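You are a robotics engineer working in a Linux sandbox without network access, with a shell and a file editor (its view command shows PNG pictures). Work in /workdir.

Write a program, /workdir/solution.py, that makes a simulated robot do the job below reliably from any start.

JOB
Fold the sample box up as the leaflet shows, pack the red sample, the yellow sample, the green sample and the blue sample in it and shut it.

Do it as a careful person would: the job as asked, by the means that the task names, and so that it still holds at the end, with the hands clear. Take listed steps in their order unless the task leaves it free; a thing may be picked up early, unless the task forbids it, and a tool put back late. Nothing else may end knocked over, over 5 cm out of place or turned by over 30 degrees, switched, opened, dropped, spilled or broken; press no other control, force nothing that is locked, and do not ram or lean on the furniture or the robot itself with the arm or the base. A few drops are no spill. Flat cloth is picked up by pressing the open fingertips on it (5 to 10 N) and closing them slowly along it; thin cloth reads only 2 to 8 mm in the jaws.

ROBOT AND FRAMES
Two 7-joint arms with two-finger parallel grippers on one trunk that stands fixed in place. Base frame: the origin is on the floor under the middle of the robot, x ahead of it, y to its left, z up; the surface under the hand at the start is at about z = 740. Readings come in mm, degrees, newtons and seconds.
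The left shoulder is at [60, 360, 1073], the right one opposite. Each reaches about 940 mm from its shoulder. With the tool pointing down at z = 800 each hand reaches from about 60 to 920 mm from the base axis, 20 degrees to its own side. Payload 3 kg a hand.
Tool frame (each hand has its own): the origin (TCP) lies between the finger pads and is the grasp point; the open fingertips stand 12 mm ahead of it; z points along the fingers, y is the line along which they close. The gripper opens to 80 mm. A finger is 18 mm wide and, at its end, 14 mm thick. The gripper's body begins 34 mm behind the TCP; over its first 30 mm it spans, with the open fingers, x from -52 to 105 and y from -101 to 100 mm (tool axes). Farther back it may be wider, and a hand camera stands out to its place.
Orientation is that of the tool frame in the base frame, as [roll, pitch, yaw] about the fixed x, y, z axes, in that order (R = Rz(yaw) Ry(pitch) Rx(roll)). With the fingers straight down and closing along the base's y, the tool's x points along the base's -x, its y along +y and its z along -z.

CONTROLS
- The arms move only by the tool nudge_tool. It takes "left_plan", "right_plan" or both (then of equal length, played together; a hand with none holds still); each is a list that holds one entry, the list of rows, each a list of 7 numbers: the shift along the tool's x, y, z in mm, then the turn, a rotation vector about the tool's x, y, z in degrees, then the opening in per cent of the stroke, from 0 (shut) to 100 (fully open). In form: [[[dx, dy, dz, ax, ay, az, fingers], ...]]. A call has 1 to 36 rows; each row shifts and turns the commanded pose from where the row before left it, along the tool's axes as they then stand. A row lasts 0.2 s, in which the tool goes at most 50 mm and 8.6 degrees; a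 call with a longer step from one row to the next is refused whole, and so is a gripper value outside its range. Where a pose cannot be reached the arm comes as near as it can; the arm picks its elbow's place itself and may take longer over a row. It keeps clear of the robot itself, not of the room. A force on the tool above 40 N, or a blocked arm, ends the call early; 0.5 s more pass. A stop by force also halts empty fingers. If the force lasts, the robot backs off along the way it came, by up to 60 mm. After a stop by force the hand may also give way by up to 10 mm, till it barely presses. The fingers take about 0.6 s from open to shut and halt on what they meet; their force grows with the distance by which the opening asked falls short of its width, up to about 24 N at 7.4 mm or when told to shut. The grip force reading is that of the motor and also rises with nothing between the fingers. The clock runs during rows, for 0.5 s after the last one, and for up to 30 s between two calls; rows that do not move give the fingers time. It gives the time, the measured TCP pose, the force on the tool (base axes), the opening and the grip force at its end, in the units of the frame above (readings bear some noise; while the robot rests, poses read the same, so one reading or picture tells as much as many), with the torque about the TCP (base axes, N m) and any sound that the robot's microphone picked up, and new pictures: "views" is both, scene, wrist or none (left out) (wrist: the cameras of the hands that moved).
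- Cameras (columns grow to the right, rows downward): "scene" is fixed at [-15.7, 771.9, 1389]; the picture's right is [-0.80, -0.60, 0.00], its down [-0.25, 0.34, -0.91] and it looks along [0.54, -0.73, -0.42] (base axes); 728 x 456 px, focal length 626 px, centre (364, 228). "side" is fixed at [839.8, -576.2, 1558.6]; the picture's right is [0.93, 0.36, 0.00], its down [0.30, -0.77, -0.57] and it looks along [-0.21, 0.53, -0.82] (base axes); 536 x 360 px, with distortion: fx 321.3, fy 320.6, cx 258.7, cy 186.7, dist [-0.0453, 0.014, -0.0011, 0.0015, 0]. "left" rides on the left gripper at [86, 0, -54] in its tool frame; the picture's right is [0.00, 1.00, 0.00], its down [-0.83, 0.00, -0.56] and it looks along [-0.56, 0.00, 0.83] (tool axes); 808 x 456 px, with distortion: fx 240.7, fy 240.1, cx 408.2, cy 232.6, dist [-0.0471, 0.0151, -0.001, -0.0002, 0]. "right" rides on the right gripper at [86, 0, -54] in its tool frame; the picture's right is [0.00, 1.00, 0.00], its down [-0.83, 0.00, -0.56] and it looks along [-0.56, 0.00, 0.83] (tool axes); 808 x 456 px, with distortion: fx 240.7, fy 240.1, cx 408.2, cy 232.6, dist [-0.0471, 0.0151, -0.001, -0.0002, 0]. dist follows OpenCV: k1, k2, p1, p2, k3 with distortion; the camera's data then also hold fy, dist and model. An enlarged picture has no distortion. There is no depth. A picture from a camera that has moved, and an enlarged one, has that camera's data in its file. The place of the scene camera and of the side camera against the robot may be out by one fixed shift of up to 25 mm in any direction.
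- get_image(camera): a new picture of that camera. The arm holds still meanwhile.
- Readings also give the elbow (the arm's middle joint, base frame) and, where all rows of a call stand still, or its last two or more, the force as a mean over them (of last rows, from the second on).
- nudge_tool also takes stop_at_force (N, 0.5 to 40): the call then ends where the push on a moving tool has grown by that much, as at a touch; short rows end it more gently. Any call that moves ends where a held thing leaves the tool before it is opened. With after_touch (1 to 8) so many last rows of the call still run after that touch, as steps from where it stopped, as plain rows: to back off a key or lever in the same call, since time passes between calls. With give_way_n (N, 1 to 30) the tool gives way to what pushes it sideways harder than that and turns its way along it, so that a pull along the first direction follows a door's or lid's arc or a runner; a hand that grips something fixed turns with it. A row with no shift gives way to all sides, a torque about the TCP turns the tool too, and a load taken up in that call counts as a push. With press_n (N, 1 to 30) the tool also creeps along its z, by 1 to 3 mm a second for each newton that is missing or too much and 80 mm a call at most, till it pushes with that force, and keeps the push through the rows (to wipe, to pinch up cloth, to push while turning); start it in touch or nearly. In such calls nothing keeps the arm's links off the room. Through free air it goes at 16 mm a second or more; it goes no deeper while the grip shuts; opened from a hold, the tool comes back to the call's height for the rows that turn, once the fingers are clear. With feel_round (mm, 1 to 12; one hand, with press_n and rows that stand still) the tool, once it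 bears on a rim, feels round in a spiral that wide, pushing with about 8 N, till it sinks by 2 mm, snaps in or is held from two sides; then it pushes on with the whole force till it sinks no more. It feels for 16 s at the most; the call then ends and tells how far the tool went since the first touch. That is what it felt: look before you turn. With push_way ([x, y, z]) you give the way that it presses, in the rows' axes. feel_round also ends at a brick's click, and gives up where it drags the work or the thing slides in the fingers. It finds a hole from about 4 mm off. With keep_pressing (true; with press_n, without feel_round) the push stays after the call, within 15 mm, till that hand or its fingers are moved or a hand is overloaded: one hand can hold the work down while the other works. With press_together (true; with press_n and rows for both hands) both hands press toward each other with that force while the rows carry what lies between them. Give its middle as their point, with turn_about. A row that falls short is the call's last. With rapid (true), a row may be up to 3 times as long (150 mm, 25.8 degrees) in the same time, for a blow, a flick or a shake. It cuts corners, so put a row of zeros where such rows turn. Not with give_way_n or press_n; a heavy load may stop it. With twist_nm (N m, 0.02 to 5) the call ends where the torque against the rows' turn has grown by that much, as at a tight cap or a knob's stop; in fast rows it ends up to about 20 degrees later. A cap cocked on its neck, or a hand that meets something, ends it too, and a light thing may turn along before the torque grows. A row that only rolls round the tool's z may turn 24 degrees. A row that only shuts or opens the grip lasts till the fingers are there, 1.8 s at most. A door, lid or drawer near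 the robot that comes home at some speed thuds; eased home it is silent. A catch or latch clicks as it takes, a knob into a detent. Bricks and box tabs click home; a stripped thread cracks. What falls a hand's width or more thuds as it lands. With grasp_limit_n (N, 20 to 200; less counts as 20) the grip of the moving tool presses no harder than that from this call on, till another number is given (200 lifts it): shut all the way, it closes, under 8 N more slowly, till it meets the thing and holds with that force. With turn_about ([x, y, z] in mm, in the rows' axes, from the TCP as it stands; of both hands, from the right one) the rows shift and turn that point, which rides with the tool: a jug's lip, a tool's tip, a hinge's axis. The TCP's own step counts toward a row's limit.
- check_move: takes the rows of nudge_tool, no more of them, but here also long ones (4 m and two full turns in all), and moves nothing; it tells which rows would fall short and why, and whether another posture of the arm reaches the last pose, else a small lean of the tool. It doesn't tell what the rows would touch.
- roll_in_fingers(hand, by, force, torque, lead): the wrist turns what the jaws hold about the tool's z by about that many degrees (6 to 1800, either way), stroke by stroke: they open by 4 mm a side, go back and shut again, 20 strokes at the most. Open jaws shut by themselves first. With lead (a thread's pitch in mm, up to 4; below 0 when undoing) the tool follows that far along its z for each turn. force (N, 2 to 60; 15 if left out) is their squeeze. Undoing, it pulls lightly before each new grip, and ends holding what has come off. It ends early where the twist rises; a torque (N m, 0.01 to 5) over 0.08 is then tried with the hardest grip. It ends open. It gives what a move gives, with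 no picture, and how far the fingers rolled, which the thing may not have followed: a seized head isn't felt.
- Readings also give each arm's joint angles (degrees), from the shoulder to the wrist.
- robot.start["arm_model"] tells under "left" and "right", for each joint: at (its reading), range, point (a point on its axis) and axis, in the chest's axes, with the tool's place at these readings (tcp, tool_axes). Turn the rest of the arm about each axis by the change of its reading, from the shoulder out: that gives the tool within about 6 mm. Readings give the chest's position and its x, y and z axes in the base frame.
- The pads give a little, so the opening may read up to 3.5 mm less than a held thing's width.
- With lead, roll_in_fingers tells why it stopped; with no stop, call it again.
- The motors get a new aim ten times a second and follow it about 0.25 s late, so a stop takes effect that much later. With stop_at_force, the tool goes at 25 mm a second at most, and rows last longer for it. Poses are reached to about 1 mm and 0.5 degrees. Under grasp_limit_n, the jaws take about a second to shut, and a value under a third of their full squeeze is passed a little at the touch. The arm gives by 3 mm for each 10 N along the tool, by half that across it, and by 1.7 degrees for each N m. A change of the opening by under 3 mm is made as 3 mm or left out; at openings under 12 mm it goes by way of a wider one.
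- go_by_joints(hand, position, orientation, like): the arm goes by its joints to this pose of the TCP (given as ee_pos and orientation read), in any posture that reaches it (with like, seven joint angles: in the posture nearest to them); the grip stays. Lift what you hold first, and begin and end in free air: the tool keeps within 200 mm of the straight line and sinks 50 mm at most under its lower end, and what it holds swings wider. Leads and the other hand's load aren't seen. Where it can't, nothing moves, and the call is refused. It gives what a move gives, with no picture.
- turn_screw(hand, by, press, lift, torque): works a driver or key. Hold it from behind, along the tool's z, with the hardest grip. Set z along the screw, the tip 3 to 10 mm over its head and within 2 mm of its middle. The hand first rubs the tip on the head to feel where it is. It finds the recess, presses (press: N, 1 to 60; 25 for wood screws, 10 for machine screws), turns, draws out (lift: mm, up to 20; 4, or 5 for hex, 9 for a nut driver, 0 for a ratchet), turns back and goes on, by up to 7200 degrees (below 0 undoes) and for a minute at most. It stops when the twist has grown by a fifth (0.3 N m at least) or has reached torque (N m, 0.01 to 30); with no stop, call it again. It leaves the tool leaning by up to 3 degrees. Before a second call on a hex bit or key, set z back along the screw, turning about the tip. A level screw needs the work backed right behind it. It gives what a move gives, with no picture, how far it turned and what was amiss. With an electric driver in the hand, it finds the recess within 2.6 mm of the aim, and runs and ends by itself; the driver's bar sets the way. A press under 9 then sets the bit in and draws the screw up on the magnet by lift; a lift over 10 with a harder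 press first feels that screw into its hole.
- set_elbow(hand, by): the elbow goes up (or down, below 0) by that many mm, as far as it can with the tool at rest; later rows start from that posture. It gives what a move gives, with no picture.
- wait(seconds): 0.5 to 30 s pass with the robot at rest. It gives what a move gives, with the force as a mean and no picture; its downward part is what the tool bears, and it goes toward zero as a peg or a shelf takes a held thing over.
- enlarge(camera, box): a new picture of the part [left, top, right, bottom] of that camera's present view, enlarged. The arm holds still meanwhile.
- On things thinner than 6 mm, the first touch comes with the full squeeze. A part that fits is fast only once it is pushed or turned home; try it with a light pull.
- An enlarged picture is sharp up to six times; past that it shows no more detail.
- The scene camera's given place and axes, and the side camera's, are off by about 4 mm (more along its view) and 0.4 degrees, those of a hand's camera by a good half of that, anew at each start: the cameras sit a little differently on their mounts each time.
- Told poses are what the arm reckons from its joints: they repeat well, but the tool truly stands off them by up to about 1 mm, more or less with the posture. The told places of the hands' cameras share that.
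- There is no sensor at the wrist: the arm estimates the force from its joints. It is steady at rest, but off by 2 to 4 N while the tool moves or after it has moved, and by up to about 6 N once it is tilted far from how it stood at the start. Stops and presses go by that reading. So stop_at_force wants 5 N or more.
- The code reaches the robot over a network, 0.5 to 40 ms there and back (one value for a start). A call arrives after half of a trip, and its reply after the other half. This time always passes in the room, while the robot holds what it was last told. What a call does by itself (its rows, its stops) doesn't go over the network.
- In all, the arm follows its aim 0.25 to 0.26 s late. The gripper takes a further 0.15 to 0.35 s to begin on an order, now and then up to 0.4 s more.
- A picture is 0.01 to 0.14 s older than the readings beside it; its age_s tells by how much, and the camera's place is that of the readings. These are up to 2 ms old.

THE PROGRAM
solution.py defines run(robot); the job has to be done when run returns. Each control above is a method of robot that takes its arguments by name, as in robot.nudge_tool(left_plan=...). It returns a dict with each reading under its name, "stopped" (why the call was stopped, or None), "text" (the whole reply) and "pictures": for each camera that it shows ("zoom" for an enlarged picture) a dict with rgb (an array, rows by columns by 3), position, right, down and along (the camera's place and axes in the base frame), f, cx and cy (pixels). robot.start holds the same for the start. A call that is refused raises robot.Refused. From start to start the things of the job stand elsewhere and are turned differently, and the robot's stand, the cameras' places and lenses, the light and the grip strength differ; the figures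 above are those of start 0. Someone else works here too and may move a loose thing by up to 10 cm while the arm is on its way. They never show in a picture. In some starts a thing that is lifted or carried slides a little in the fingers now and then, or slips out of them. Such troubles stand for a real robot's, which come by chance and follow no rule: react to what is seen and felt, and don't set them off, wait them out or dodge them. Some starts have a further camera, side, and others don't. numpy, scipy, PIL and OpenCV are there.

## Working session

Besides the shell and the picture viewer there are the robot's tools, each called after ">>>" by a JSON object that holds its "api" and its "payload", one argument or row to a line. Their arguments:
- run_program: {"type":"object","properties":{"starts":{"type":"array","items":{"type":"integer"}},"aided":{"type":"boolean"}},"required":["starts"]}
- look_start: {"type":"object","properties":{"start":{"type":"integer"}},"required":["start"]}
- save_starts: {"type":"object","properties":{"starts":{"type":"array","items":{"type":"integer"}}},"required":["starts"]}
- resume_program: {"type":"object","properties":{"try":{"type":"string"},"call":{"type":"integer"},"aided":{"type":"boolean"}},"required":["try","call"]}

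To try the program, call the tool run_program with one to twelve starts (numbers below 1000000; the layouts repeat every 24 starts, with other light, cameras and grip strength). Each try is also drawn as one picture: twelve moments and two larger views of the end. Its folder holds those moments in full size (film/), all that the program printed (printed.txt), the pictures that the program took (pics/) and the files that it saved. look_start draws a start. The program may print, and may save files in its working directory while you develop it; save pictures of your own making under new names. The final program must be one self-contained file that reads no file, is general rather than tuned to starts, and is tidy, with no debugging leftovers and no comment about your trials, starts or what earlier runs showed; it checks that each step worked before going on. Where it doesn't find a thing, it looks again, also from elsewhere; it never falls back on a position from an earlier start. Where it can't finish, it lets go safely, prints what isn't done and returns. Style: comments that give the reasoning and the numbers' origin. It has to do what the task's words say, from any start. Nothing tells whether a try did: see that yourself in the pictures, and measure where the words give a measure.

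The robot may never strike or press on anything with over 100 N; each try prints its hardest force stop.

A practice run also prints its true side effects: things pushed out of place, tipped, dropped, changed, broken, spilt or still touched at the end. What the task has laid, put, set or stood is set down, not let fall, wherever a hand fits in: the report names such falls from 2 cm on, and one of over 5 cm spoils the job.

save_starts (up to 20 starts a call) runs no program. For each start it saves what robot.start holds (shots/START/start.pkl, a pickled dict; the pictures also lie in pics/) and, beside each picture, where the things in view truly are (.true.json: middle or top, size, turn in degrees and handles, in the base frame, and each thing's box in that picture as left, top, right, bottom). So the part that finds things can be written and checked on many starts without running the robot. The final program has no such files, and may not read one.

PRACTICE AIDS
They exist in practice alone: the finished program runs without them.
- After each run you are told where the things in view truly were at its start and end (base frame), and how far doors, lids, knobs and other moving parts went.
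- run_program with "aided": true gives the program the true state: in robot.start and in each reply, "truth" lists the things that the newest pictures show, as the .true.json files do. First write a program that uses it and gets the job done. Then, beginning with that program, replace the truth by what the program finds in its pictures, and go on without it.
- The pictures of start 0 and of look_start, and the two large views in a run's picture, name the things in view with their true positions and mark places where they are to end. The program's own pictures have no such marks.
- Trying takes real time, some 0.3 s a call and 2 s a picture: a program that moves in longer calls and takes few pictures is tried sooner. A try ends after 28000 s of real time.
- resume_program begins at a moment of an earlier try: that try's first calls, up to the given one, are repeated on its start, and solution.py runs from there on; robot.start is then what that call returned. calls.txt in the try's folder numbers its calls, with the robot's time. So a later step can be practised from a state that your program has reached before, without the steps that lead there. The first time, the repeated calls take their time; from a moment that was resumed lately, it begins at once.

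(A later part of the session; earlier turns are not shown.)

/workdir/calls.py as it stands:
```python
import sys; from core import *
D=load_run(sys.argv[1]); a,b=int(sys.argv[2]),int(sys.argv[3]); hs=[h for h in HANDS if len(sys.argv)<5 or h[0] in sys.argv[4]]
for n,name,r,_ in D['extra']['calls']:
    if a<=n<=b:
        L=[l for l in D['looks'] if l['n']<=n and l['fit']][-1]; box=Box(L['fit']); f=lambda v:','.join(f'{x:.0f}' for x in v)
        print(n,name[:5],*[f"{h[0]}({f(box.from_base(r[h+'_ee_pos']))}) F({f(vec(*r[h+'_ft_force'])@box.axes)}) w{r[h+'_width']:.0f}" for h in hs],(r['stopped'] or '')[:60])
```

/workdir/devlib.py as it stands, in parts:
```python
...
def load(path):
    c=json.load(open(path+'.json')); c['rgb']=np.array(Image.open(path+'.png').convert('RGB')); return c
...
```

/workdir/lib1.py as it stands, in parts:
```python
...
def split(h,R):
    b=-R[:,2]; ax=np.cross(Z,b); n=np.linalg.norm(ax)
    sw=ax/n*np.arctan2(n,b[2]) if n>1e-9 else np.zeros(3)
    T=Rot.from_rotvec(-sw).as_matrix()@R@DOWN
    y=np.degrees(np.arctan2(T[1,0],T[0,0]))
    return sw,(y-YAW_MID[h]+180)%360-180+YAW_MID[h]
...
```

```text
truly, at the start (base frame, mm): sample box middle [618.0, -189.0, 741.0], turned -173.0 degrees; red sample middle [558.0, 70.0, 755.0], turned 85.0 degrees; sample box inside top [618.0, -191.0, 743.0], turned -173.0 degrees; yellow sample middle [729.0, 37.0, 755.0], turned -155.0 degrees; green sample middle [649.0, 97.0, 755.0], turned 86.0 degrees; blue sample middle [807.0, 133.0, 755.0], turned -180.0 degrees; sample box back wall middle [629.0, -283.0, 741.0], turned to -0.0 degrees (shut 90.0, open 0.0); sample box left back ear middle [742.0, -269.0, 741.0], turned to 0.0 degrees (shut 90.0, open 0.0); sample box left side middle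 [732.0, -176.0, 741.0], turned to 0.0 degrees (shut 90.0, open 0.0); sample box lid middle [640.0, -371.0, 741.0], turned to -0.0 degrees (shut 90.0, open 0.0); sample box right back ear middle [516.0, -295.0, 741.0], turned to 0.0 degrees (shut 90.0, open 0.0); sample box front wall middle [607.0, -95.0, 741.0], turned to -0.0 degrees (shut 90.0, open 0.0); sample box right side middle [505.0, -202.0, 741.0], turned to 0.0 degrees (shut 90.0, open 0.0); sample box left lid wing middle [743.0, -362.0, 741.0], turned to 0.0 degrees (shut 90.0, open 0.0); sample box left front ear middle [720.0, -80.0, 741.0], turned to -0.0 degrees (shut 90.0, open 0.0); sample box wall top middle [604.0, -70.0, 741.0], turned to -0.0 degrees (shut 90.0, open 0.0)
truly, at the end (base frame, mm): sample box middle [598.0, -176.0, 741.0], turned -180.0 degrees; red sample middle [638.0, -198.0, 758.0], turned 0.0 degrees; sample box inside top [598.0, -178.0, 743.0], turned -180.0 degrees; yellow sample middle [637.0, -153.0, 758.0], turned 180.0 degrees; green sample middle [564.0, -200.0, 758.0], turned 0.0 degrees; blue sample middle [560.0, -155.0, 758.0], turned -180.0 degrees; sample box lid middle [598.0, -183.0, 785.0], turned to 94.0 degrees (shut 90.0, open 0.0); sample box back wall middle [598.0, -249.0, 764.0], turned to 87.3 degrees (shut 90.0, open 0.0); sample box right back ear middle [533.0, -245.0, 764.0], turned to 89.4 degrees (shut 90.0, open 0.0); sample box right lid wing middle [513.0, -181.0, 768.0], turned to 95.3 degrees (shut 90.0, open 0.0); sample box wall top middle [598.0, -107.0, 787.0], turned to 86.7 degrees (shut 90.0, open 0.0); sample box left back ear middle [665.0, -244.0, 764.0], turned to 89.4 degrees (shut 90.0, open 0.0); sample box right side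 middle [507.0, -176.0, 764.0], turned to 90.5 degrees (shut 90.0, open 0.0); sample box left lid wing middle [684.0, -181.0, 768.0], turned to 95.7 degrees (shut 90.0, open 0.0); sample box lid flap middle [598.0, -116.0, 765.0], turned to 85.6 degrees (shut 90.0, open 0.0); sample box inner wall middle [598.0, -111.0, 765.0], turned to 92.4 degrees (shut 90.0, open 0.0)
truly, parts that move: sample box back wall turns from 90 (shut) to 0 (open) degrees: -0 at the start, -0.7 to 90.6 on the way, 87.3 at the end; sample box left back ear turns from 90 (shut) to 0 (open) degrees: 0 at the start, -28 to 167.5 on the way, 89.4 at the end; sample box left side turns from 90 (shut) to 0 (open) degrees: 0 at the start, 0 to 146.7 on the way, 89.7 at the end; sample box lid turns from 90 (shut) to 0 (open) degrees: -0 at the start, -3.3 to 94 on the way, 94 at the end; sample box right back ear turns from 90 (shut) to 0 (open) degrees: 0 at the start, -57.5 to 163.7 on the way, 89.4 at the end; sample box front wall turns from 90 (shut) to 0 (open) degrees: -0 at the start, -0 to 90.7 on the way, 89.4 at the end; sample box right side turns from 90 (shut) to 0 (open) degrees: 0 at the start, -2 to 154.2 on the way, 90.5 at the end; sample box left lid wing turns from 90 (shut) to 0 (open) degrees: 0 at the start, 0 to 161.1 on the way, 95.7 at the end

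start 142: the program ran to its end; ended at 1035 s after 503 calls; force stops 4, the hardest at 45 N; side effects: none; picture: runs/091_start142/film.png
truly, at the start (base frame, mm): sample box middle [701.0, -83.0, 741.0], turned -178.0 degrees; red sample middle [676.0, 169.0, 755.0], turned -54.0 degrees; sample box inside top [701.0, -84.0, 743.0], turned -178.0 degrees; yellow sample middle [572.0, 238.0, 755.0], turned 141.0 degrees; green sample middle [559.0, 108.0, 755.0], turned 69.0 degrees; blue sample middle [786.0, 134.0, 755.0], turned 18.0 degrees; piston needle middle [397.0, 310.0, 772.0], turned 90.0 degrees; piston needle middle [397.0, 360.0, 772.0], turned 90.0 degrees; piston needle middle [397.0, 410.0, 772.0], turned 90.0 degrees; valve spring middle [349.0, 310.0, 760.0], turned 90.0 degrees; valve spring middle [349.0, 360.0, 760.0], turned 90.0 degrees; needle stand middle [373.0, 360.0, 757.0], turned -90.0 degrees; valve spring middle [349.0, 410.0, 760.0], turned 90.0 degrees; sample box right back ear middle [590.0, -180.0, 741.0], turned to 0.0 degrees (shut 90.0, open 0.0); blue bonnet middle [413.0, 490.0, 770.0], turned 90.0 degrees; sample box right lid wing middle [603.0, -272.0, 741.0], turned to 0.0 degrees (shut 90.0, open 0.0)
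truly, at the end (base frame, mm): sample box middle [608.0, -156.0, 742.0], turned -179.0 degrees; red sample middle [676.0, 169.0, 755.0], turned -54.0 degrees; sample box inside top [608.0, -158.0, 743.0], turned -179.0 degrees; yellow sample middle [572.0, 238.0, 755.0], turned 141.0 degrees; green sample middle [559.0, 108.0, 755.0], turned 69.0 degrees; blue sample middle [786.0, 134.0, 755.0], turned 18.0 degrees; sample box right back ear middle [543.0, -225.0, 764.0], turned to 90.4 degrees (shut 90.0, open 0.0); sample box left back ear middle [676.0, -224.0, 765.0], turned to 89.7 degrees (shut 90.0, open 0.0); sample box back wall middle [609.0, -251.0, 742.0], turned to -0.0 degrees (shut 90.0, open 0.0); sample box lid middle [611.0, -340.0, 742.0], turned to 0.1 degrees (shut 90.0, open 0.0); sample box right side middle [517.0, -157.0, 764.0], turned to 89.7 degrees (shut 90.0, open 0.0); sample box right lid wing middle [507.0, -344.0, 742.0], turned to 0.1 degrees (shut 90.0, open 0.0); sample box left side middle [700.0, -155.0, 764.0], turned to 88.4 degrees (shut 90.0, open 0.0); sample box inner wall middle [607.0, -69.0, 791.0], turned to 44.0 degrees (shut 90.0, open 0.0); sample box left lid wing middle [714.0, -341.0, 742.0], turned to 0.2 degrees (shut 90.0, open 0.0); sample box right front ear middle [544.0, -87.0, 764.0], turned to 86.1 degrees (shut 90.0, open 0.0)
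truly, parts that move: sample box right back ear turns from 90 (shut) to 0 (open) degrees: 0 at the start, -52.3 to 167.5 on the way, 90.4 at the end; sample box right lid wing turns from 90 (shut) to 0 (open) degrees: 0 at the start, 0 to 0.1 on the way, 0.1 at the end; sample box right front ear turns from 90 (shut) to 0 (open) degrees: -0 at the start, -52.4 to 153 on the way, 86.1 at the end; sample box lid turns from 90 (shut) to 0 (open) degrees: -0 at the start, -0 to 0.8 on the way, 0.1 at the end; sample box lid flap turns from 90 (shut) to 0 (open) degrees: 0 at the start, 0 to 0 on the way, -0 at the end; sample box inner wall turns from 90 (shut) to 0 (open) degrees: 0 at the start, -0.6 to 77.8 on the way, 44 at the end; sample box wall top turns from 90 (shut) to 0 (open) degrees: -0 at the start, -0.1 to 98.8 on the way, 57.4 at the end; sample box back wall turns from 90 (shut) to 0 (open) degrees: -0 at the start, -0.8 to 0.1 on the way, -0 at the end

start 143: the program ran to its end; ended at 1448 s after 678 calls; force stops 0; side effects: none; picture: runs/091_start143/film.png
truly, at the start (base frame, mm): sample box middle [671.0, -198.0, 741.0], turned -174.0 degrees; red sample middle [742.0, 179.0, 755.0], turned 96.0 degrees; sample box inside top [671.0, -199.0, 743.0], turned -174.0 degrees; yellow sample middle [668.0, 96.0, 755.0], turned 117.0 degrees; green sample middle [585.0, 175.0, 755.0], turned -126.0 degrees; blue sample middle [727.0, 21.0, 755.0], turned -7.0 degrees; sample box right back ear middle [567.0, -303.0, 741.0], turned to 0.0 degrees (shut 90.0, open 0.0); sample box right side middle [558.0, -209.0, 741.0], turned to 0.0 degrees (shut 90.0, open 0.0); sample box back wall middle [681.0, -291.0, 741.0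], turned to -0.0 degrees (shut 90.0, open 0.0); sample box right lid wing middle [587.0, -393.0, 741.0], turned to 0.0 degrees (shut 90.0, open 0.0); sample box lid middle [690.0, -380.0, 741.0], turned to -0.0 degrees (shut 90.0, open 0.0); sample box right front ear middle [548.0, -113.0, 741.0], turned to -0.0 degrees (shut 90.0, open 0.0); sample box front wall middle [661.0, -104.0, 741.0], turned to -0.0 degrees (shut 90.0, open 0.0); sample box wall top middle [659.0, -78.0, 741.0], turned to -0.0 degrees (shut 90.0, open 0.0); sample box left back ear middle [794.0, -279.0, 741.0], turned to 0.0 degrees (shut 90.0, open 0.0); sample box left side middle [785.0, -186.0, 741.0], turned to 0.0 degrees (shut 90.0, open 0.0)
truly, at the end (base frame, mm): sample box middle [599.0, -175.0, 741.0], turned -180.0 degrees; red sample middle [639.0, -198.0, 758.0], turned 0.0 degrees; sample box inside top [599.0, -177.0, 743.0], turned -180.0 degrees; yellow sample middle [636.0, -153.0, 758.0], turned -180.0 degrees; green sample middle [562.0, -200.0, 758.0], turned -180.0 degrees; blue sample middle [563.0, -154.0, 758.0], turned 0.0 degrees; sample box lid middle [599.0, -183.0, 785.0], turned to 94.0 degrees (shut 90.0, open 0.0); sample box back wall middle [599.0, -248.0, 764.0], turned to 87.3 degrees (shut 90.0, open 0.0); sample box right back ear middle [533.0, -244.0, 764.0], turned to 89.4 degrees (shut 90.0, open 0.0); sample box right lid wing middle [513.0, -181.0, 768.0], turned to 95.1 degrees (shut 90.0, open 0.0); sample box wall top middle [598.0, -107.0, 787.0], turned to 80.8 degrees (shut 90.0, open 0.0); sample box left back ear middle [665.0, -243.0, 764.0], turned to 89.4 degrees (shut 90.0, open 0.0); sample box right side middle [507.0,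 -176.0, 764.0], turned to 90.6 degrees (shut 90.0, open 0.0); sample box left lid wing middle [684.0, -179.0, 768.0], turned to 95.8 degrees (shut 90.0, open 0.0); sample box lid flap middle [598.0, -115.0, 765.0], turned to 85.7 degrees (shut 90.0, open 0.0); sample box inner wall middle [598.0, -111.0, 765.0], turned to 98.1 degrees (shut 90.0, open 0.0)
truly, parts that move: sample box right back ear turns from 90 (shut) to 0 (open) degrees: 0 at the start, -60.1 to 166.3 on the way, 89.4 at the end; sample box right side turns from 90 (shut) to 0 (open) degrees: 0 at the start, -0.6 to 155 on the way, 90.6 at the end; sample box back wall turns from 90 (shut) to 0 (open) degrees: -0 at the start, -1.2 to 90.6 on the way, 87.3 at the end; sample box right lid wing turns from 90 (shut) to 0 (open) degrees: 0 at the start, 0 to 160.2 on the way, 95.1 at the end; sample box lid turns from 90 (shut) to 0 (open) degrees: -0 at the start, -2.5 to 94 on the way, 94 at the end; sample box right front ear turns from 90 (shut) to 0 (open) degrees: -0 at the start, -60.1 to 150.7 on the way, 89.6 at the end; sample box front wall turns from 90 (shut) to 0 (open) degrees: -0 at the start, -0 to 90.8 on the way, 89.4 at the end; sample box wall top turns from 90 (shut) to 0 (open) degrees: -0 at the start, -0.1 to 98.7 on the way, 80.8 at the end
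```

```bash
cd /workdir; grep -v '^\s*$' runs/091_start142/printed.txt | tail -n 52 | cut -c1-230
```

```text
#45 look2 ok 692/694 0s d(-0.7,0.6,-0.2) 
>> #45 turn_blank t=83 real=128
  #66 unwind left [-33.  -6.  54.] -> [-7. -4. 28.] 
#70 look2 ok 692/693 0s d(-0.8,0.9,0.1) 
  #73 unwind right [-38. -10.  31.] -> [-8. -9.  1.] 
>> #79 raise_side[1] t=147 real=204
#109 look2 ok 707/709 0s d(-1.2,0.6,0.5) FS87/88 FFE-20/-20 FBE-20/-20
>> #109 raise_side[-1] t=213 real=304
#138 look2 ok 630/630 0s d(-0.7,0.5,0.1) NS90/90 NFE-25/-25 NBE-25/-25
>> #138 turn_ear[-1, -1] t=285 real=407
#163 look2 ok 605/609 2s d(-1.8,-0.1,0.3) NBE93/91
>> #163 turn_ear[1, -1] t=337 real=482
  #184 unwind left [-37.  -6.  58.] -> [-6. -4. 28.] 
#188 look2 ok 564/569 1s d(-0.4,0.7,0.2) FBE91/90
>> #188 turn_ear[-1, 1] t=391 real=555
   hand gap -7 at 202
#213 look2 ok 560/565 0s d(-0.4,0.8,0.2) NFE84/82
>> #213 turn_ear[1, 1] t=440 real=626
   hand gap -6 at 227
  #235 unwind left [-44.  -8.  65.] -> [-6. -4. 27.] 
#239 look2 ok 528/540 0s d(-0.8,1.1,0.2) NS82/86 FFE83/81
>> #239 lift_inner_wall t=495 real=700
#260 look2 ok 526/540 0s d(-1.5,1.0,0.2) NS82/86 WT29/25
>> #260 raise_front t=539 real=761
   hand gap 7 at 271
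#280 look2 ok 524/541 0s d(-1.5,1.5,0.2) NS81/84 FW40/40 WT29/28
>> #280 roll_inner_wall t=586 real=827
#379 look2 ok 492/526 3s d(-1.1,1.4,-0.3) FW40/42 WT76/57 IW100/44
>> #379 roll_inner_wall t=786 real=1190
  #396 TXT ['stopped in row 2 (left hand): the force on the tool passed its limit at 44 N (the readings are from after the stop); the commanded pose is now the measured one']
rolling the inner wall in: stopped in row 2 (left hand): the force on the tool passed its limit at 44 N (the readings are from after the stop); the commanded pose is now the measured one
#405 look2 ok 472/502 3s d(-1.8,1.1,-0.4) NS86/90 FW42/41 WT62/57 IW100/44
>> #405 roll_inner_wall t=839 real=1269
  #422 TXT ['stopped in row 1 (left hand): the force on the tool passed its limit at 42 N (the readings are from after the stop); the commanded pose is now the measured one']
rolling the inner wall in: stopped in row 1 (left hand): the force on the tool passed its limit at 42 N (the readings are from after the stop); the commanded pose is now the measured one
  #431 unwind right [-32.  17.  47.] -> [10. 11.  5.] 
#432 look2 ok 472/491 3s d(-1.0,0.9,-0.2) NS85/90 FW60/40 WT-17/57 IW98/44
>> #432 drag_blank t=892 real=1347
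#449 look2 ok 469/492 5s d(-1.1,1.0,0.1) NS86/90 FW61/41 WT-18/57 IW98/44
>> #449 roll_inner_wall t=921 real=1391
#452 look1 NONE 111/190 1s d(-1.1,1.0,0.1) NS86/90 FW61/41 WT-18/57 IW98/44
  #466 TXT ['stopped in row 5 (left hand): the force on the tool passed its limit at 43 N (the readings are from after the stop); the commanded pose is now the measured one']
rolling the inner wall in: stopped in row 5 (left hand): the force on the tool passed its limit at 43 N (the readings are from after the stop); the commanded pose is now the measured one
#475 look2 ok 471/488 0s d(-1.1,0.4,-0.1) NS86/90 FW64/44 WT-19/57 IW98/44
>> #475 roll_inner_wall t=975 real=1468
#478 look1 NONE 108/189 1s d(-1.1,0.4,-0.1) NS86/90 FW64/44 WT-19/57 IW98/44
#483 look1 NONE 40/87 1s d(-1.1,0.4,-0.1) NS86/90 FW64/44 WT-19/57 IW98/44
  #492 TXT ['stopped in row 2 (left hand): the force on the tool passed its limit at 45 N (the readings are from after the stop); the commanded pose is now the measured one']
rolling the inner wall in: stopped in row 2 (left hand): the force on the tool passed its limit at 45 N (the readings are from after the stop); the commanded pose is now the measured one
#501 look2 ok 472/494 0s d(-1.4,1.0,-0.1) NS86/90 FW61/41 WT-18/57 IW98/44
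Stopped at: rolling the inner wall in. Not done: folding the tray, folding the lid, packing the samples, shutting the lid.
END 503 NS90 FS88 NFE86 NBE90 FBE90 IW44 |608,-156,1 y1 t0 real=1551
```

```bash
cd /workdir; python3 calls.py 091_start142 286 330 | cut -c1-150; python3 calls.py 091_start142 368 398 l| cut -c1-150; cat > /tmp/q.py <<'E'
import sys,glob,pickle,re; sys.path.insert(0,'/workdir')
from core import *
for d in sorted(glob.glob('/workdir/runs/0[89][149]*/data.pkl')+glob.glob('/workdir/runs/079*/data.pkl')):
    D=pickle.load(open(d,'rb')); P=D['points']
    ns=[n for n in sorted(P) if P[n][0]=='roll_inner_wall']
    if not ns: continue
    L=[l for l in D['looks'] if l['n']<=ns[0] and l['fit']][-1]; T=L['truth']; F=L['fit']
    nxt=[n for n in sorted(P) if n>ns[0]]
    g=lambda S,k: f"{S[k]:.0f}" if k in S else '-'
    print(d.split('/')[-2],'tries',len(ns),'calls',(nxt[0]-ns[0]) if nxt else '', f"x{T['x']:.0f} y{T['y']:.0f} dv{F['y']-T['y']:.1f}",'NS',g(T,('side',-1)),'FS',g(T,('side',1)),'NFE',g(T,('ear',-1,1)),'FFE',g(T,('ear',1,1)),'FW',g(T,'front'),'WT',g(T,'top'),'IW',g(T,'inner'),'| seen NS',g(F,('side',-1)),'FS',g(F,('side',1)),'NFE',g(F,('ear',-1,1)),'FFE',g(F,('ear',1,1)))
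E
python3 /tmp/q.py
```

```text
286 nudge l(1,181,122) F(1,-0,-0) w38 r(1,-103,16) F(-8,-2,24) w80 
287 nudge l(1,181,122) F(1,-0,-0) w38 r(1,-103,16) F(-9,-2,29) w80 
289 nudge l(2,179,101) F(-0,1,-1) w38 r(2,-104,16) F(-9,-2,29) w80 
290 nudge l(2,180,86) F(-1,-1,0) w38 r(2,-104,16) F(-9,-2,29) w80 
291 nudge l(2,76,64) F(0,-0,5) w38 r(2,-104,16) F(-9,-2,28) w80 
292 nudge l(2,70,62) F(1,2,4) w34 r(2,-104,16) F(-9,-2,29) w80 
293 nudge l(3,65,60) F(-0,4,6) w37 r(2,-104,16) F(-9,-2,28) w80 
294 nudge l(3,60,54) F(1,-0,5) w34 r(2,-104,16) F(-9,-2,29) w80 
295 nudge l(3,59,51) F(0,-0,9) w31 r(2,-104,16) F(-8,-2,28) w80 
296 nudge l(3,59,44) F(0,-2,8) w26 r(2,-104,16) F(-8,-2,28) w80 
297 nudge l(3,61,40) F(1,-2,10) w21 r(2,-104,16) F(-8,-2,28) w80 
298 nudge l(3,61,40) F(-0,-2,9) w21 r(2,-104,17) F(-0,-2,3) w80 
299 nudge l(3,57,34) F(-0,-2,3) w32 r(2,-104,17) F(-0,-2,3) w80 
300 nudge l(3,53,30) F(-1,1,0) w43 r(2,-104,17) F(-0,-2,2) w80 
301 nudge l(3,53,27) F(-0,0,-0) w42 r(2,-104,17) F(-0,-2,2) w80 
302 nudge l(2,55,24) F(-0,-1,0) w38 r(2,-104,17) F(-1,-1,2) w80 
303 nudge l(3,58,20) F(-1,-0,0) w30 r(2,-104,17) F(-0,-1,2) w80 
304 nudge l(3,61,18) F(-1,-2,-0) w26 r(2,-104,17) F(-1,-0,3) w80 
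305 nudge l(3,63,18) F(-1,-3,1) w24 r(2,-104,18) F(-0,0,4) w80 
306 nudge l(3,66,18) F(-1,-2,1) w24 r(2,-104,18) F(-1,-1,4) w80 
307 nudge l(3,69,18) F(-2,-2,0) w23 r(2,-104,18) F(-1,0,4) w80 
308 nudge l(3,69,18) F(-2,-2,-0) w23 r(2,-104,18) F(-1,0,4) w80 
309 nudge l(3,69,18) F(-2,-1,0) w23 r(2,-104,18) F(-1,-0,4) w80 
310 nudge l(3,69,18) F(-1,-1,2) w28 r(2,-104,17) F(-1,-1,3) w80 
311 nudge l(3,70,18) F(-1,1,-1) w22 r(2,-104,17) F(-1,-2,3) w80 
312 nudge l(3,69,18) F(-2,0,-1) w21 r(2,-104,17) F(-1,-1,3) w80 
313 nudge l(3,69,18) F(-2,-0,-1) w21 r(2,-104,17) F(-1,-1,3) w80 
314 nudge l(3,69,18) F(-1,-1,-0) w26 r(2,-104,17) F(-1,-1,3) w80 
315 nudge l(3,69,18) F(-1,-0,-1) w22 r(2,-104,17) F(-1,-1,3) w80 
316 nudge l(3,69,18) F(-1,-0,-1) w22 r(2,-104,17) F(-1,-1,3) w80 
317 nudge l(3,69,18) F(-0,-1,0) w27 r(2,-104,17) F(-1,-0,3) w80 
318 nudge l(3,69,18) F(-0,-0,-0) w22 r(2,-104,17) F(-1,-1,3) w80 
319 nudge l(3,69,18) F(-0,-0,-0) w22 r(2,-104,17) F(-1,-1,3) w80 
320 nudge l(3,69,19) F(-0,-1,0) w28 r(2,-104,17) F(-1,-1,3) w80 
321 nudge l(3,69,19) F(-0,-0,-1) w23 r(2,-104,17) F(-1,-0,3) w80 
322 nudge l(3,69,19) F(-0,-0,-1) w23 r(2,-104,17) F(-1,-0,3) w80 
323 nudge l(3,69,19) F(-1,-1,0) w28 r(2,-104,17) F(-1,-1,2) w80 
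324 nudge l(2,69,18) F(-0,-0,-0) w22 r(2,-104,17) F(-1,-1,2) w80 
325 nudge l(2,69,18) F(-1,-0,-1) w22 r(2,-104,17) F(-1,-1,2) w80 
326 nudge l(3,69,19) F(-1,-1,-0) w28 r(2,-104,17) F(-1,-1,2) w80 
327 nudge l(3,69,18) F(-1,-0,-1) w22 r(2,-104,17) F(-1,-1,2) w80 
328 nudge l(3,69,18) F(-1,-1,-1) w22 r(2,-104,17) F(-1,-1,3) w80 
329 nudge l(2,69,19) F(-1,-1,-1) w28 r(2,-104,17) F(-1,-1,3) w80 
330 nudge l(2,69,19) F(-1,0,-2) w23 r(2,-104,17) F(-1,-1,2) w80 
368 nudge l(4,68,19) F(0,0,6) w22 
369 nudge l(4,68,19) F(-1,-1,-1) w22 
370 nudge l(5,67,18) F(-7,5,23) w22 
371 nudge l(4,69,18) F(-1,-1,4) w50 
372 nudge l(2,70,112) F(1,-2,-1) w50 
373 nudge l(3,69,111) F(1,-2,-0) w50 
374 nudge l(2,70,151) F(0,-0,-1) w50 
375 nudge l(-77,331,260) F(-0,-2,-0) w50 
376 nudge l(-77,330,260) F(-1,-1,-0) w50 
378 nudge l(-77,330,261) F(-0,-1,0) w50 
380 nudge l(3,182,122) F(-0,-0,-1) w38 
381 nudge l(3,182,122) F(1,0,-0) w38 
383 nudge l(3,184,122) F(0,-1,0) w38 
384 nudge l(3,184,122) F(0,-1,0) w38 
385 nudge l(2,184,122) F(0,-1,-0) w38 
386 nudge l(2,184,122) F(0,-1,0) w38 
388 nudge l(3,181,100) F(-1,1,0) w38 
389 nudge l(2,181,85) F(-1,-1,0) w38 
390 nudge l(1,78,62) F(-0,-1,2) w38 
391 nudge l(2,70,60) F(-1,0,1) w34 
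392 nudge l(2,65,59) F(-1,2,5) w38 
393 nudge l(2,63,58) F(-4,9,14) w36 
394 nudge l(2,63,58) F(-8,13,24) w34 
395 nudge l(4,63,58) F(-8,13,34) w29 
396 nudge l(4,62,58) F(-0,-0,2) w34 stopped in row 2 (left hand): the force on the tool passed i
397 nudge l(4,62,58) F(-0,0,0) w63 
398 nudge l(5,64,189) F(1,-0,-1) w63 
079_start12 tries 1 calls 41 x605 y-228 dv0.1 NS 85 FS 83 NFE 83 FFE 83 FW 35 WT 33 IW 4 | seen NS 84 FS 83 NFE 83 FFE 83
079_start14 tries 1 calls 44 x604 y-187 dv-0.5 NS 84 FS 85 NFE 84 FFE 82 FW 36 WT 33 IW 1 | seen NS 84 FS 85 NFE 84 FFE 83
079_start15 tries 1 calls 52 x608 y-192 dv0.8 NS 84 FS 83 NFE 84 FFE 80 FW 38 WT 31 IW 1 | seen NS 83 FS 83 NFE 85 FFE 81
079_start17 tries 1 calls 44 x628 y-153 dv-1.5 NS 86 FS 83 NFE 84 FFE 83 FW 37 WT 32 IW 1 | seen NS 83 FS 83 NFE 87 FFE 84
079_start18 tries 1 calls 47 x603 y-223 dv1.8 NS 85 FS 84 NFE 82 FFE 82 FW 40 WT 28 IW 1 | seen NS 84 FS 84 NFE 83 FFE 83
079_start19 tries 1 calls 43 x629 y-178 dv-1.4 NS 82 FS 85 NFE 85 FFE 82 FW 37 WT 32 IW 1 | seen NS 83 FS 85 NFE 84 FFE 82
079_start20 tries 2 calls 26 x599 y-233 dv-0.5 NS 84 FS 84 NFE 84 FFE 82 FW 38 WT 29 IW 1 | seen NS 84 FS 84 NFE 85 FFE 83
079_start3 tries 1 calls 44 x602 y-186 dv0.5 NS 85 FS 83 NFE 83 FFE 81 FW 39 WT 30 IW 1 | seen NS 85 FS 82 NFE 84 FFE 82
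079_start5 tries 2 calls 19 x628 y-182 dv-0.7 NS 83 FS 84 NFE 84 FFE 82 FW 37 WT 32 IW 1 | seen NS 79 FS 84 NFE 86 FFE 83
079_start7 tries 1 calls 45 x601 y-232 dv-0.1 NS 84 FS 84 NFE 81 FFE 84 FW 41 WT 27 IW 1 | seen NS 83 FS 84 NFE 81 FFE 84
079_start8 tries 6 calls 58 x605 y-189 dv1.0 NS 86 FS 84 NFE 84 FFE 82 FW 38 WT 32 IW 1 | seen NS 85 FS 84 NFE 84 FFE 83
079_start9 tries 1 calls 40 x607 y-150 dv0.4 NS 86 FS 82 NFE 83 FFE 81 FW 38 WT 31 IW 1 | seen NS 85 FS 82 NFE 83 FFE 82
081_start1 tries 1 calls 41 x603 y-218 dv-0.8 NS 85 FS 83 NFE 83 FFE 83 FW 37 WT 32 IW 1 | seen NS 85 FS 83 NFE 83 FFE 84
081_start10 tries 1 calls 42 x606 y-200 dv-0.3 NS 84 FS 84 NFE 84 FFE 82 FW 38 WT 30 IW 1 | seen NS 84 FS 84 NFE 85 FFE 83
081_start21 tries 1 calls 41 x598 y-179 dv0.4 NS 84 FS 84 NFE 83 FFE 82 FW 34 WT 36 IW 1 | seen NS 83 FS 84 NFE 84 FFE 83
081_start22 tries 1 calls 43 x600 y-152 dv0.9 NS 84 FS 82 NFE 81 FFE 82 FW 37 WT 32 IW 1 | seen NS 80 FS 82 NFE 84 FFE 83
081_start23 tries 1 calls 41 x590 y-180 dv-0.8 NS 85 FS 85 NFE 81 FFE 84 FW 41 WT 26 IW 3 | seen NS 84 FS 85 NFE 82 FFE 84
081_start29 tries 1 calls 39 x611 y-184 dv1.0 NS 82 FS 82 NFE 81 FFE 82 FW 37 WT 31 IW 1 | seen NS 82 FS 82 NFE 81 FFE 83
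081_start32 tries 1 calls 42 x603 y-188 dv0.5 NS 83 FS 83 NFE 82 FFE 83 FW 35 WT 37 IW 3 | seen NS 83 FS 83 NFE 82 FFE 83
081_start36 tries 1 calls 42 x608 y-229 dv-0.5 NS 84 FS 85 NFE 83 FFE 82 FW 38 WT 30 IW 1 | seen NS 84 FS 85 NFE 83 FFE 83
081_start37 tries 2 calls 11 x628 y-245 dv-0.6 NS 85 FS 83 NFE 84 FFE 82 FW 33 WT 34 IW 7 | seen NS 85 FS 83 NFE 83 FFE 82
081_start40 tries 1 calls 41 x605 y-168 dv0.3 NS 83 FS 83 NFE 83 FFE 82 FW 38 WT 31 IW 1 | seen NS 83 FS 83 NFE 84 FFE 83
081_start44 tries 1 calls 42 x605 y-234 dv0.6 NS 84 FS 84 NFE 81 FFE 83 FW 38 WT 30 IW 1 | seen NS 84 FS 83 NFE 82 FFE 84
084_start48 tries 1 calls 43 x607 y-184 dv0.9 NS 82 FS 82 NFE 83 FFE 80 FW 38 WT 30 IW 1 | seen NS 78 FS 82 NFE 85 FFE 81
084_start50 tries 1 calls 52 x601 y-232 dv0.4 NS 84 FS 84 NFE 81 FFE 83 FW 39 WT 29 IW 1 | seen NS 83 FS 83 NFE 81 FFE 84
084_start52 tries 1 calls 42 x628 y-153 dv1.3 NS 84 FS 83 NFE 82 FFE 84 FW 39 WT 30 IW 1 | seen NS 81 FS 82 NFE 84 FFE 85
084_start53 tries 1 calls 39 x629 y-178 dv1.2 NS 83 FS 83 NFE 82 FFE 84 FW 39 WT 29 IW 1 | seen NS 83 FS 83 NFE 82 FFE 84
084_start54 tries 1 calls 42 x599 y-229 dv-0.1 NS 85 FS 84 NFE 83 FFE 81 FW 41 WT 27 IW 2 | seen NS 85 FS 84 NFE 84 FFE 82
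084_start56 tries 1 calls 42 x585 y-185 dv0.1 NS 83 FS 83 NFE 81 FFE 83 FW 39 WT 29 IW 1 | seen NS 82 FS 83 NFE 82 FFE 84
084_start58 tries 1 calls 42 x608 y-198 dv1.6 NS 83 FS 82 NFE 81 FFE 82 FW 40 WT 30 IW 2 | seen NS 83 FS 82 NFE 82 FFE 83
084_start59 tries 1 calls 39 x625 y-155 dv2.5 NS 84 FS 82 NFE 82 FFE 82 FW 39 WT 30 IW 1 | seen NS 80 FS 81 NFE 84 FFE 84
084_start60 tries 1 calls 43 x602 y-231 dv1.8 NS 84 FS 84 NFE 81 FFE 82 FW 41 WT 27 IW 1 | seen NS 83 FS 83 NFE 81 FFE 83
084_start61 tries 1 calls 42 x631 y-234 dv0.4 NS 84 FS 84 NFE 83 FFE 81 FW 40 WT 28 IW 2 | seen NS 84 FS 84 NFE 83 FFE 82
084_start64 tries 1 calls 40 x594 y-169 dv-0.8 NS 84 FS 85 NFE 84 FFE 83 FW 39 WT 30 IW 1 | seen NS 84 FS 85 NFE 85 FFE 83
084_start68 tries 1 calls 42 x604 y-229 dv1.0 NS 85 FS 83 NFE 82 FFE 81 FW 38 WT 30 IW 1 | seen NS 85 FS 82 NFE 83 FFE 82
089_start100 tries 1 calls 50 x658 y-153 dv-1.0 NS 83 FS 83 NFE 83 FFE 82 FW 36 WT 33 IW 1 | seen NS 79 FS 83 NFE 85 FFE 83
089_start101 tries 1 calls 40 x655 y-177 dv-1.7 NS 86 FS 84 NFE 83 FFE 86 FW 38 WT 30 IW 1 | seen NS 85 FS 84 NFE 83 FFE 86
089_start104 tries 1 calls 46 x608 y-187 dv1.1 NS 85 FS 83 NFE 83 FFE 81 FW 38 WT 31 IW 1 | seen NS 85 FS 83 NFE 84 FFE 82
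089_start106 tries 1 calls 44 x609 y-200 dv-0.6 NS 85 FS 83 NFE 81 FFE 82 FW 38 WT 30 IW 1 | seen NS 85 FS 83 NFE 82 FFE 83
089_start107 tries 1 calls 45 x656 y-156 dv1.3 NS 83 FS 82 NFE 84 FFE 81 FW 40 WT 31 IW 3 | seen NS 81 FS 82 NFE 85 FFE 81
089_start108 tries 1 calls 41 x614 y-223 dv0.2 NS 83 FS 83 NFE 83 FFE 81 FW 40 WT 28 IW 2 | seen NS 83 FS 82 NFE 84 FFE 82
089_start109 tries 1 calls 41 x635 y-232 dv-0.6 NS 82 FS 84 NFE 83 FFE 82 FW 38 WT 31 IW 1 | seen NS 82 FS 83 NFE 84 FFE 83
089_start112 tries 1 calls 48 x605 y-170 dv-0.4 NS 85 FS 83 NFE 81 FFE 83 FW 41 WT 28 IW 2 | seen NS 85 FS 83 NFE 81 FFE 83
089_start113 tries 1 calls 42 x654 y-153 dv0.9 NS 83 FS 82 NFE 81 FFE 83 FW 41 WT 28 IW 2 | seen NS 83 FS 82 NFE 81 FFE 84
089_start115 tries 1 calls 43 x657 y-179 dv1.8 NS 82 FS 83 NFE 81 FFE 82 FW 40 WT 28 IW 1 | seen NS 82 FS 83 NFE 82 FFE 83
089_start116 tries 1 calls 41 x606 y-231 dv-1.1 NS 84 FS 83 NFE 83 FFE 82 FW 37 WT 32 IW 1 | seen NS 84 FS 82 NFE 83 FFE 82
089_start98 tries 1 calls 37 x605 y-234 dv-0.1 NS 85 FS 85 NFE 83 FFE 82 FW 38 WT 31 IW 1 | seen NS 86 FS 85 NFE 84 FFE 83
091_start121 tries 1 calls 41 x603 y-185 dv-1.6 NS 85 FS 84 NFE 85 FFE 82 FW 37 WT 31 IW 1 | seen NS 84 FS 84 NFE 85 FFE 83
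091_start123 tries 1 calls 44 x599 y-188 dv0.4 NS 84 FS 84 NFE 81 FFE 82 FW 36 WT 34 IW 1 | seen NS 84 FS 83 NFE 82 FFE 82
091_start127 tries 1 calls 44 x608 y-233 dv-0.6 NS 86 FS 84 NFE 83 FFE 84 FW 39 WT 30 IW 1 | seen NS 86 FS 83 NFE 84 FFE 84
091_start129 tries 1 calls 43 x610 y-149 dv-0.7 NS 85 FS 84 NFE 82 FFE 83 FW 37 WT 31 IW 4 | seen NS 81 FS 83 NFE 85 FFE 84
091_start131 tries 1 calls 42 x653 y-152 dv-0.6 NS 86 FS 81 NFE 86 FFE 82 FW 37 WT 33 IW 1 | seen NS 82 FS 81 NFE 88 FFE 82
091_start134 tries 1 calls 43 x608 y-188 dv0.1 NS 84 FS 84 NFE 84 FFE 83 FW 39 WT 30 IW 1 | seen NS 84 FS 84 NFE 85 FFE 83
091_start135 tries 1 calls 43 x597 y-191 dv1.5 NS 84 FS 83 NFE 82 FFE 82 FW 38 WT 32 IW 1 | seen NS 84 FS 83 NFE 83 FFE 84
091_start137 tries 1 calls 40 x656 y-157 dv-1.3 NS 84 FS 83 NFE 83 FFE 83 FW 35 WT 36 IW 1 | seen NS 80 FS 83 NFE 86 FFE 84
091_start138 tries 1 calls 45 x605 y-221 dv1.4 NS 85 FS 85 NFE 82 FFE 82 FW 40 WT 32 IW 2 | seen NS 85 FS 85 NFE 82 FFE 82
091_start141 tries 1 calls 43 x605 y-178 dv0.0 NS 84 FS 82 NFE 81 FFE 83 FW 36 WT 35 IW 1 | seen NS 83 FS 82 NFE 81 FFE 83
091_start142 tries 5 calls 99 x606 y-154 dv1.5 NS 84 FS 83 NFE 82 FFE 81 FW 40 WT 28 IW 2 | seen NS 81 FS 82 NFE 84 FFE 82
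091_start143 tries 1 calls 48 x606 y-179 dv1.3 NS 84 FS 83 NFE 83 FFE 83 FW 37 WT 32 IW 1 | seen NS 84 FS 83 NFE 83 FFE 83
```

```bash
cd /workdir; cat > /tmp/q2.py <<'E'
import sys,glob,pickle,re,zlib; sys.path.insert(0,'/workdir')
from core import *
for d in sorted(glob.glob('/workdir/runs/09[1]*/data.pkl')+glob.glob('/workdir/runs/089*/data.pkl')+glob.glob('/workdir/runs/079_start8/data.pkl')):
    D=pickle.load(open(d,'rb')); P=D['points']; C=D['extra']['calls']
    n0=[n for n in sorted(P) if P[n][0]=='roll_inner_wall'][0]
    S=pickle.loads(zlib.decompress(P[n0][1]))
    pins=[r['left_ee_pos'][2] for n,_,r,_ in C if n<n0 and r['left_ft_force'][2]>22 and r['left_ee_pos'][2]<765]
    pinr=[r['right_ee_pos'][2] for n,_,r,_ in C if n<n0 and r['right_ft_force'][2]>22 and r['right_ee_pos'][2]<765]
    rows=[r for n,_,r,_ in C if n>n0 and r['left_ee_pos'][2]<810][:18]
    L=[l for l in D['looks'] if l['n']<=n0 and l['fit']][-1]; T=L['truth']
    print(d.split('/')[-2][4:],f"z{S['box']['z']:.1f} sink{S['sink']['left']:.1f} off({S['mount']['left'][6]:.1f},{S['mount']['left'][7]:.1f}) pinL{np.median(pins[:10]):.1f} pinR{np.median(pinr):.1f}",
      ' '.join(f"{r['left_ee_pos'][1]-T['y']:.0f},{r['left_ee_pos'][2]-740:.0f},w{r['left_width']:.0f}" for r in rows[0:1]+rows[3:7]), '|',' '.join(f"{r['left_width']:.0f}" for r in rows[9:]))
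E
python3 /tmp/q2.py
```

```text
start8 z740.3 sink-0.4 off(-1.7,1.1) pinL756.0 pinR755.6 78,63,w38 62,53,w34 61,50,w31 60,44,w26 61,38,w22 | 32 43 42 40 35 34 32 32 32
start100 z740.6 sink-0.3 off(-0.7,-2.2) pinL756.1 pinR756.1 78,62,w38 63,53,w34 61,50,w31 60,43,w26 61,38,w22 | 42 42 37 25 30 25 34 25 19
start101 z740.1 sink0.3 off(1.3,-2.9) pinL756.3 pinR755.7 78,62,w39 62,54,w34 60,49,w31 60,44,w26 62,38,w22 | 42 37 29 29 25 18 14 9 9
start104 z739.8 sink0.2 off(-2.9,1.4) pinL755.9 pinR755.5 77,63,w38 62,53,w37 60,50,w32 60,43,w27 61,38,w22 | 22 32 42 42 38 30 30 30 24
start106 z740.0 sink0.4 off(2.5,-0.5) pinL756.3 pinR755.6 78,64,w38 63,53,w36 61,50,w30 60,44,w27 61,38,w22 | 43 43 37 37 30 30 23 19 10
start107 z740.4 sink-0.5 off(-1.1,1.1) pinL755.8 pinR756.0 78,61,w37 62,52,w34 61,48,w31 61,39,w25 62,39,w25 | 32 42 42 37 28 28 22 23 16
start108 z740.8 sink-0.8 off(-1.6,-1.2) pinL755.9 pinR756.2 79,63,w38 64,56,w36 62,51,w31 61,44,w26 63,37,w23 | 42 38 31 25 20 14 9 9 9
start109 z740.1 sink0.2 off(-3.0,-1.3) pinL756.2 pinR755.8 78,63,w38 63,56,w36 61,52,w30 61,44,w27 62,38,w22 | 42 38 31 25 21 16 15 15 13
start112 z739.3 sink1.1 off(-0.2,0.7) pinL756.2 pinR754.9 77,63,w37 61,54,w34 60,50,w31 60,44,w26 62,39,w22 | 32 37 43 41 35 34 34 34 33
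start113 z739.5 sink0.4 off(0.4,1.0) pinL756.1 pinR755.1 77,64,w38 61,54,w36 60,49,w31 60,43,w26 62,40,w21 | 42 38 29 30 24 24 19 11 11
start115 z740.5 sink-0.1 off(1.1,2.5) pinL756.4 pinR756.0 78,62,w38 61,52,w34 60,48,w31 60,41,w26 62,36,w21 | 42 37 31 31 31 18 24 18 17
start116 z740.8 sink-1.1 off(1.9,-3.0) pinL755.4 pinR756.2 79,62,w38 63,52,w34 62,50,w30 61,41,w26 63,36,w23 | 42 38 30 25 20 14 9 9 9
start98 z740.1 sink0.5 off(-2.6,-1.5) pinL756.2 pinR755.7 78,62,w38 63,53,w34 62,50,w31 62,44,w26 63,38,w23 | 42 37 29 25 20 12 9 39 0
start121 z739.4 sink0.3 off(-3.5,-2.9) pinL755.8 pinR755.2 80,62,w38 64,53,w34 62,50,w31 62,44,w26 63,38,w22 | 42 42 37 29 25 20 13 9 9
start123 z741.3 sink-1.2 off(1.4,0.9) pinL755.7 pinR756.3 77,63,w38 62,53,w34 59,49,w31 60,42,w25 61,37,w23 | 42 42 39 24 31 24 24 21 16
start127 z740.1 sink0.1 off(1.7,-0.3) pinL755.9 pinR755.9 78,63,w39 63,54,w34 61,51,w31 61,43,w26 62,38,w22 | 42 42 39 29 29 25 19 11 11
start129 z739.6 sink0.6 off(2.6,-1.4) pinL755.9 pinR755.3 77,62,w38 62,52,w34 60,49,w30 59,42,w27 61,36,w21 | 42 42 37 38 29 25 20 9 9
start131 z739.8 sink0.9 off(-1.7,-2.6) pinL756.4 pinR755.6 80,64,w38 64,54,w34 62,50,w31 61,44,w26 63,38,w22 | 43 43 37 30 30 23 18 18 12
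start134 z739.9 sink0.3 off(-2.8,0.5) pinL756.2 pinR755.6 77,62,w38 61,53,w34 59,49,w31 59,43,w26 62,36,w21 | 42 42 38 30 30 23 23 20 13
start135 z740.6 sink-0.3 off(2.6,0.7) pinL756.0 pinR756.0 77,63,w38 63,56,w36 61,50,w31 60,44,w26 62,39,w23 | 42 42 40 34 25 22 18 16 16
start137 z740.8 sink-0.3 off(-0.3,-2.4) pinL756.3 pinR755.9 80,63,w38 64,55,w34 62,53,w30 62,43,w27 63,37,w22 | 43 43 37 31 25 21 15 9 9
start138 z739.7 sink0.1 off(-2.0,1.4) pinL755.6 pinR755.3 78,62,w38 62,52,w37 60,48,w31 60,40,w26 62,36,w23 | 32 42 34 42 39 31 31 23 20
start141 z740.4 sink-0.3 off(2.4,0.0) pinL755.9 pinR756.0 77,63,w38 61,53,w36 60,49,w31 60,44,w26 62,35,w22 | 42 42 37 29 22 24 17 16 9
start142 z739.2 sink1.1 off(-2.0,1.9) pinL755.9 pinR755.1 78,63,w38 62,54,w34 61,50,w31 60,44,w26 63,40,w21 | 43 42 38 30 26 24 24 23 23
start143 z740.4 sink0.2 off(0.2,0.8) pinL756.2 pinR756.0 77,63,w38 62,54,w33 61,50,w30 60,44,w25 62,40,w22 | 22 33 42 42 40 33 26 21 19
```

```bash
cd /workdir; ls runs/091_start142/film; ls runs/091_start142/pics | tail -30 | tr '\n' ' '; sed -n '300p;330p;368p' runs/091_start142/calls.txt; python3 calls.py 079_start8 345 395 l | cut -c1-100 | awk 'NR<=30'
```

```text
00_0s.png
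01_41s.png
02_72s.png
03_117s.png
04_173s.png
05_250s.png
06_319s.png
07_449s.png
08_626s.png
09_815s.png
10_903s.png
11_1035s.png
457_right.json 457_right.png 462_left.json 462_left.png 479_right.json 479_right.png 482_right.json 482_right.png 486_right.json 486_right.png 498_right.json 498_right.png 500_right.json 500_right.png 503_right.json 503_right.png 509_left.json 509_left.png 525_right.json 525_right.png 527_right.json 527_right.png 530_right.json 530_right.png 535_left.json 535_left.png 552_right.json 552_right.png 554_right.json 554_right.png 300 626.1 s nudge_tool
330 685.0 s nudge_tool
368 766.5 s nudge_tool
345 nudge l(2,181,121) F(-2,-0,-0) w38 
346 nudge l(2,181,120) F(-1,-1,-1) w38 
347 nudge l(1,181,121) F(-1,-0,-1) w38 
348 nudge l(1,181,121) F(-1,-0,-1) w38 
350 nudge l(1,180,99) F(-1,-1,-0) w38 
351 nudge l(2,181,83) F(-1,-0,0) w38 
352 nudge l(2,77,62) F(-2,-1,5) w38 
353 nudge l(2,70,60) F(0,1,5) w34 
354 nudge l(3,65,57) F(-1,3,4) w37 
355 nudge l(3,62,53) F(-1,1,6) w34 
356 nudge l(3,60,50) F(-1,1,10) w31 
357 nudge l(3,59,43) F(-0,1,10) w26 
358 nudge l(4,61,38) F(-1,-0,3) w22 stopped in row 4 (left hand): the held thing left the tool; 
359 nudge l(2,61,36) F(-1,-1,1) w22 stopped in row 2 (left hand): the held thing left the tool; 
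360 nudge l(2,62,36) F(-2,-2,7) w22 
361 nudge l(3,60,32) F(-1,0,3) w32 
362 nudge l(1,54,27) F(-1,0,1) w43 
363 nudge l(2,54,22) F(-0,0,2) w42 
364 nudge l(2,55,18) F(-1,1,2) w40 
365 nudge l(1,58,17) F(-1,1,0) w35 
366 nudge l(1,61,16) F(-1,-3,-0) w34 
367 nudge l(1,64,16) F(-1,-1,0) w32 
368 nudge l(1,66,16) F(-2,-3,0) w32 
369 nudge l(1,69,16) F(-1,-3,0) w32 
370 nudge l(1,69,16) F(-1,-2,0) w32 
371 nudge l(1,69,16) F(-1,-2,0) w31 
372 nudge l(1,69,16) F(-1,-2,0) w31 
373 nudge l(1,69,16) F(-1,-2,0) w31 
374 nudge l(1,69,16) F(-1,-2,0) w31 
375 nudge l(1,69,16) F(-1,-2,0) w31 
```

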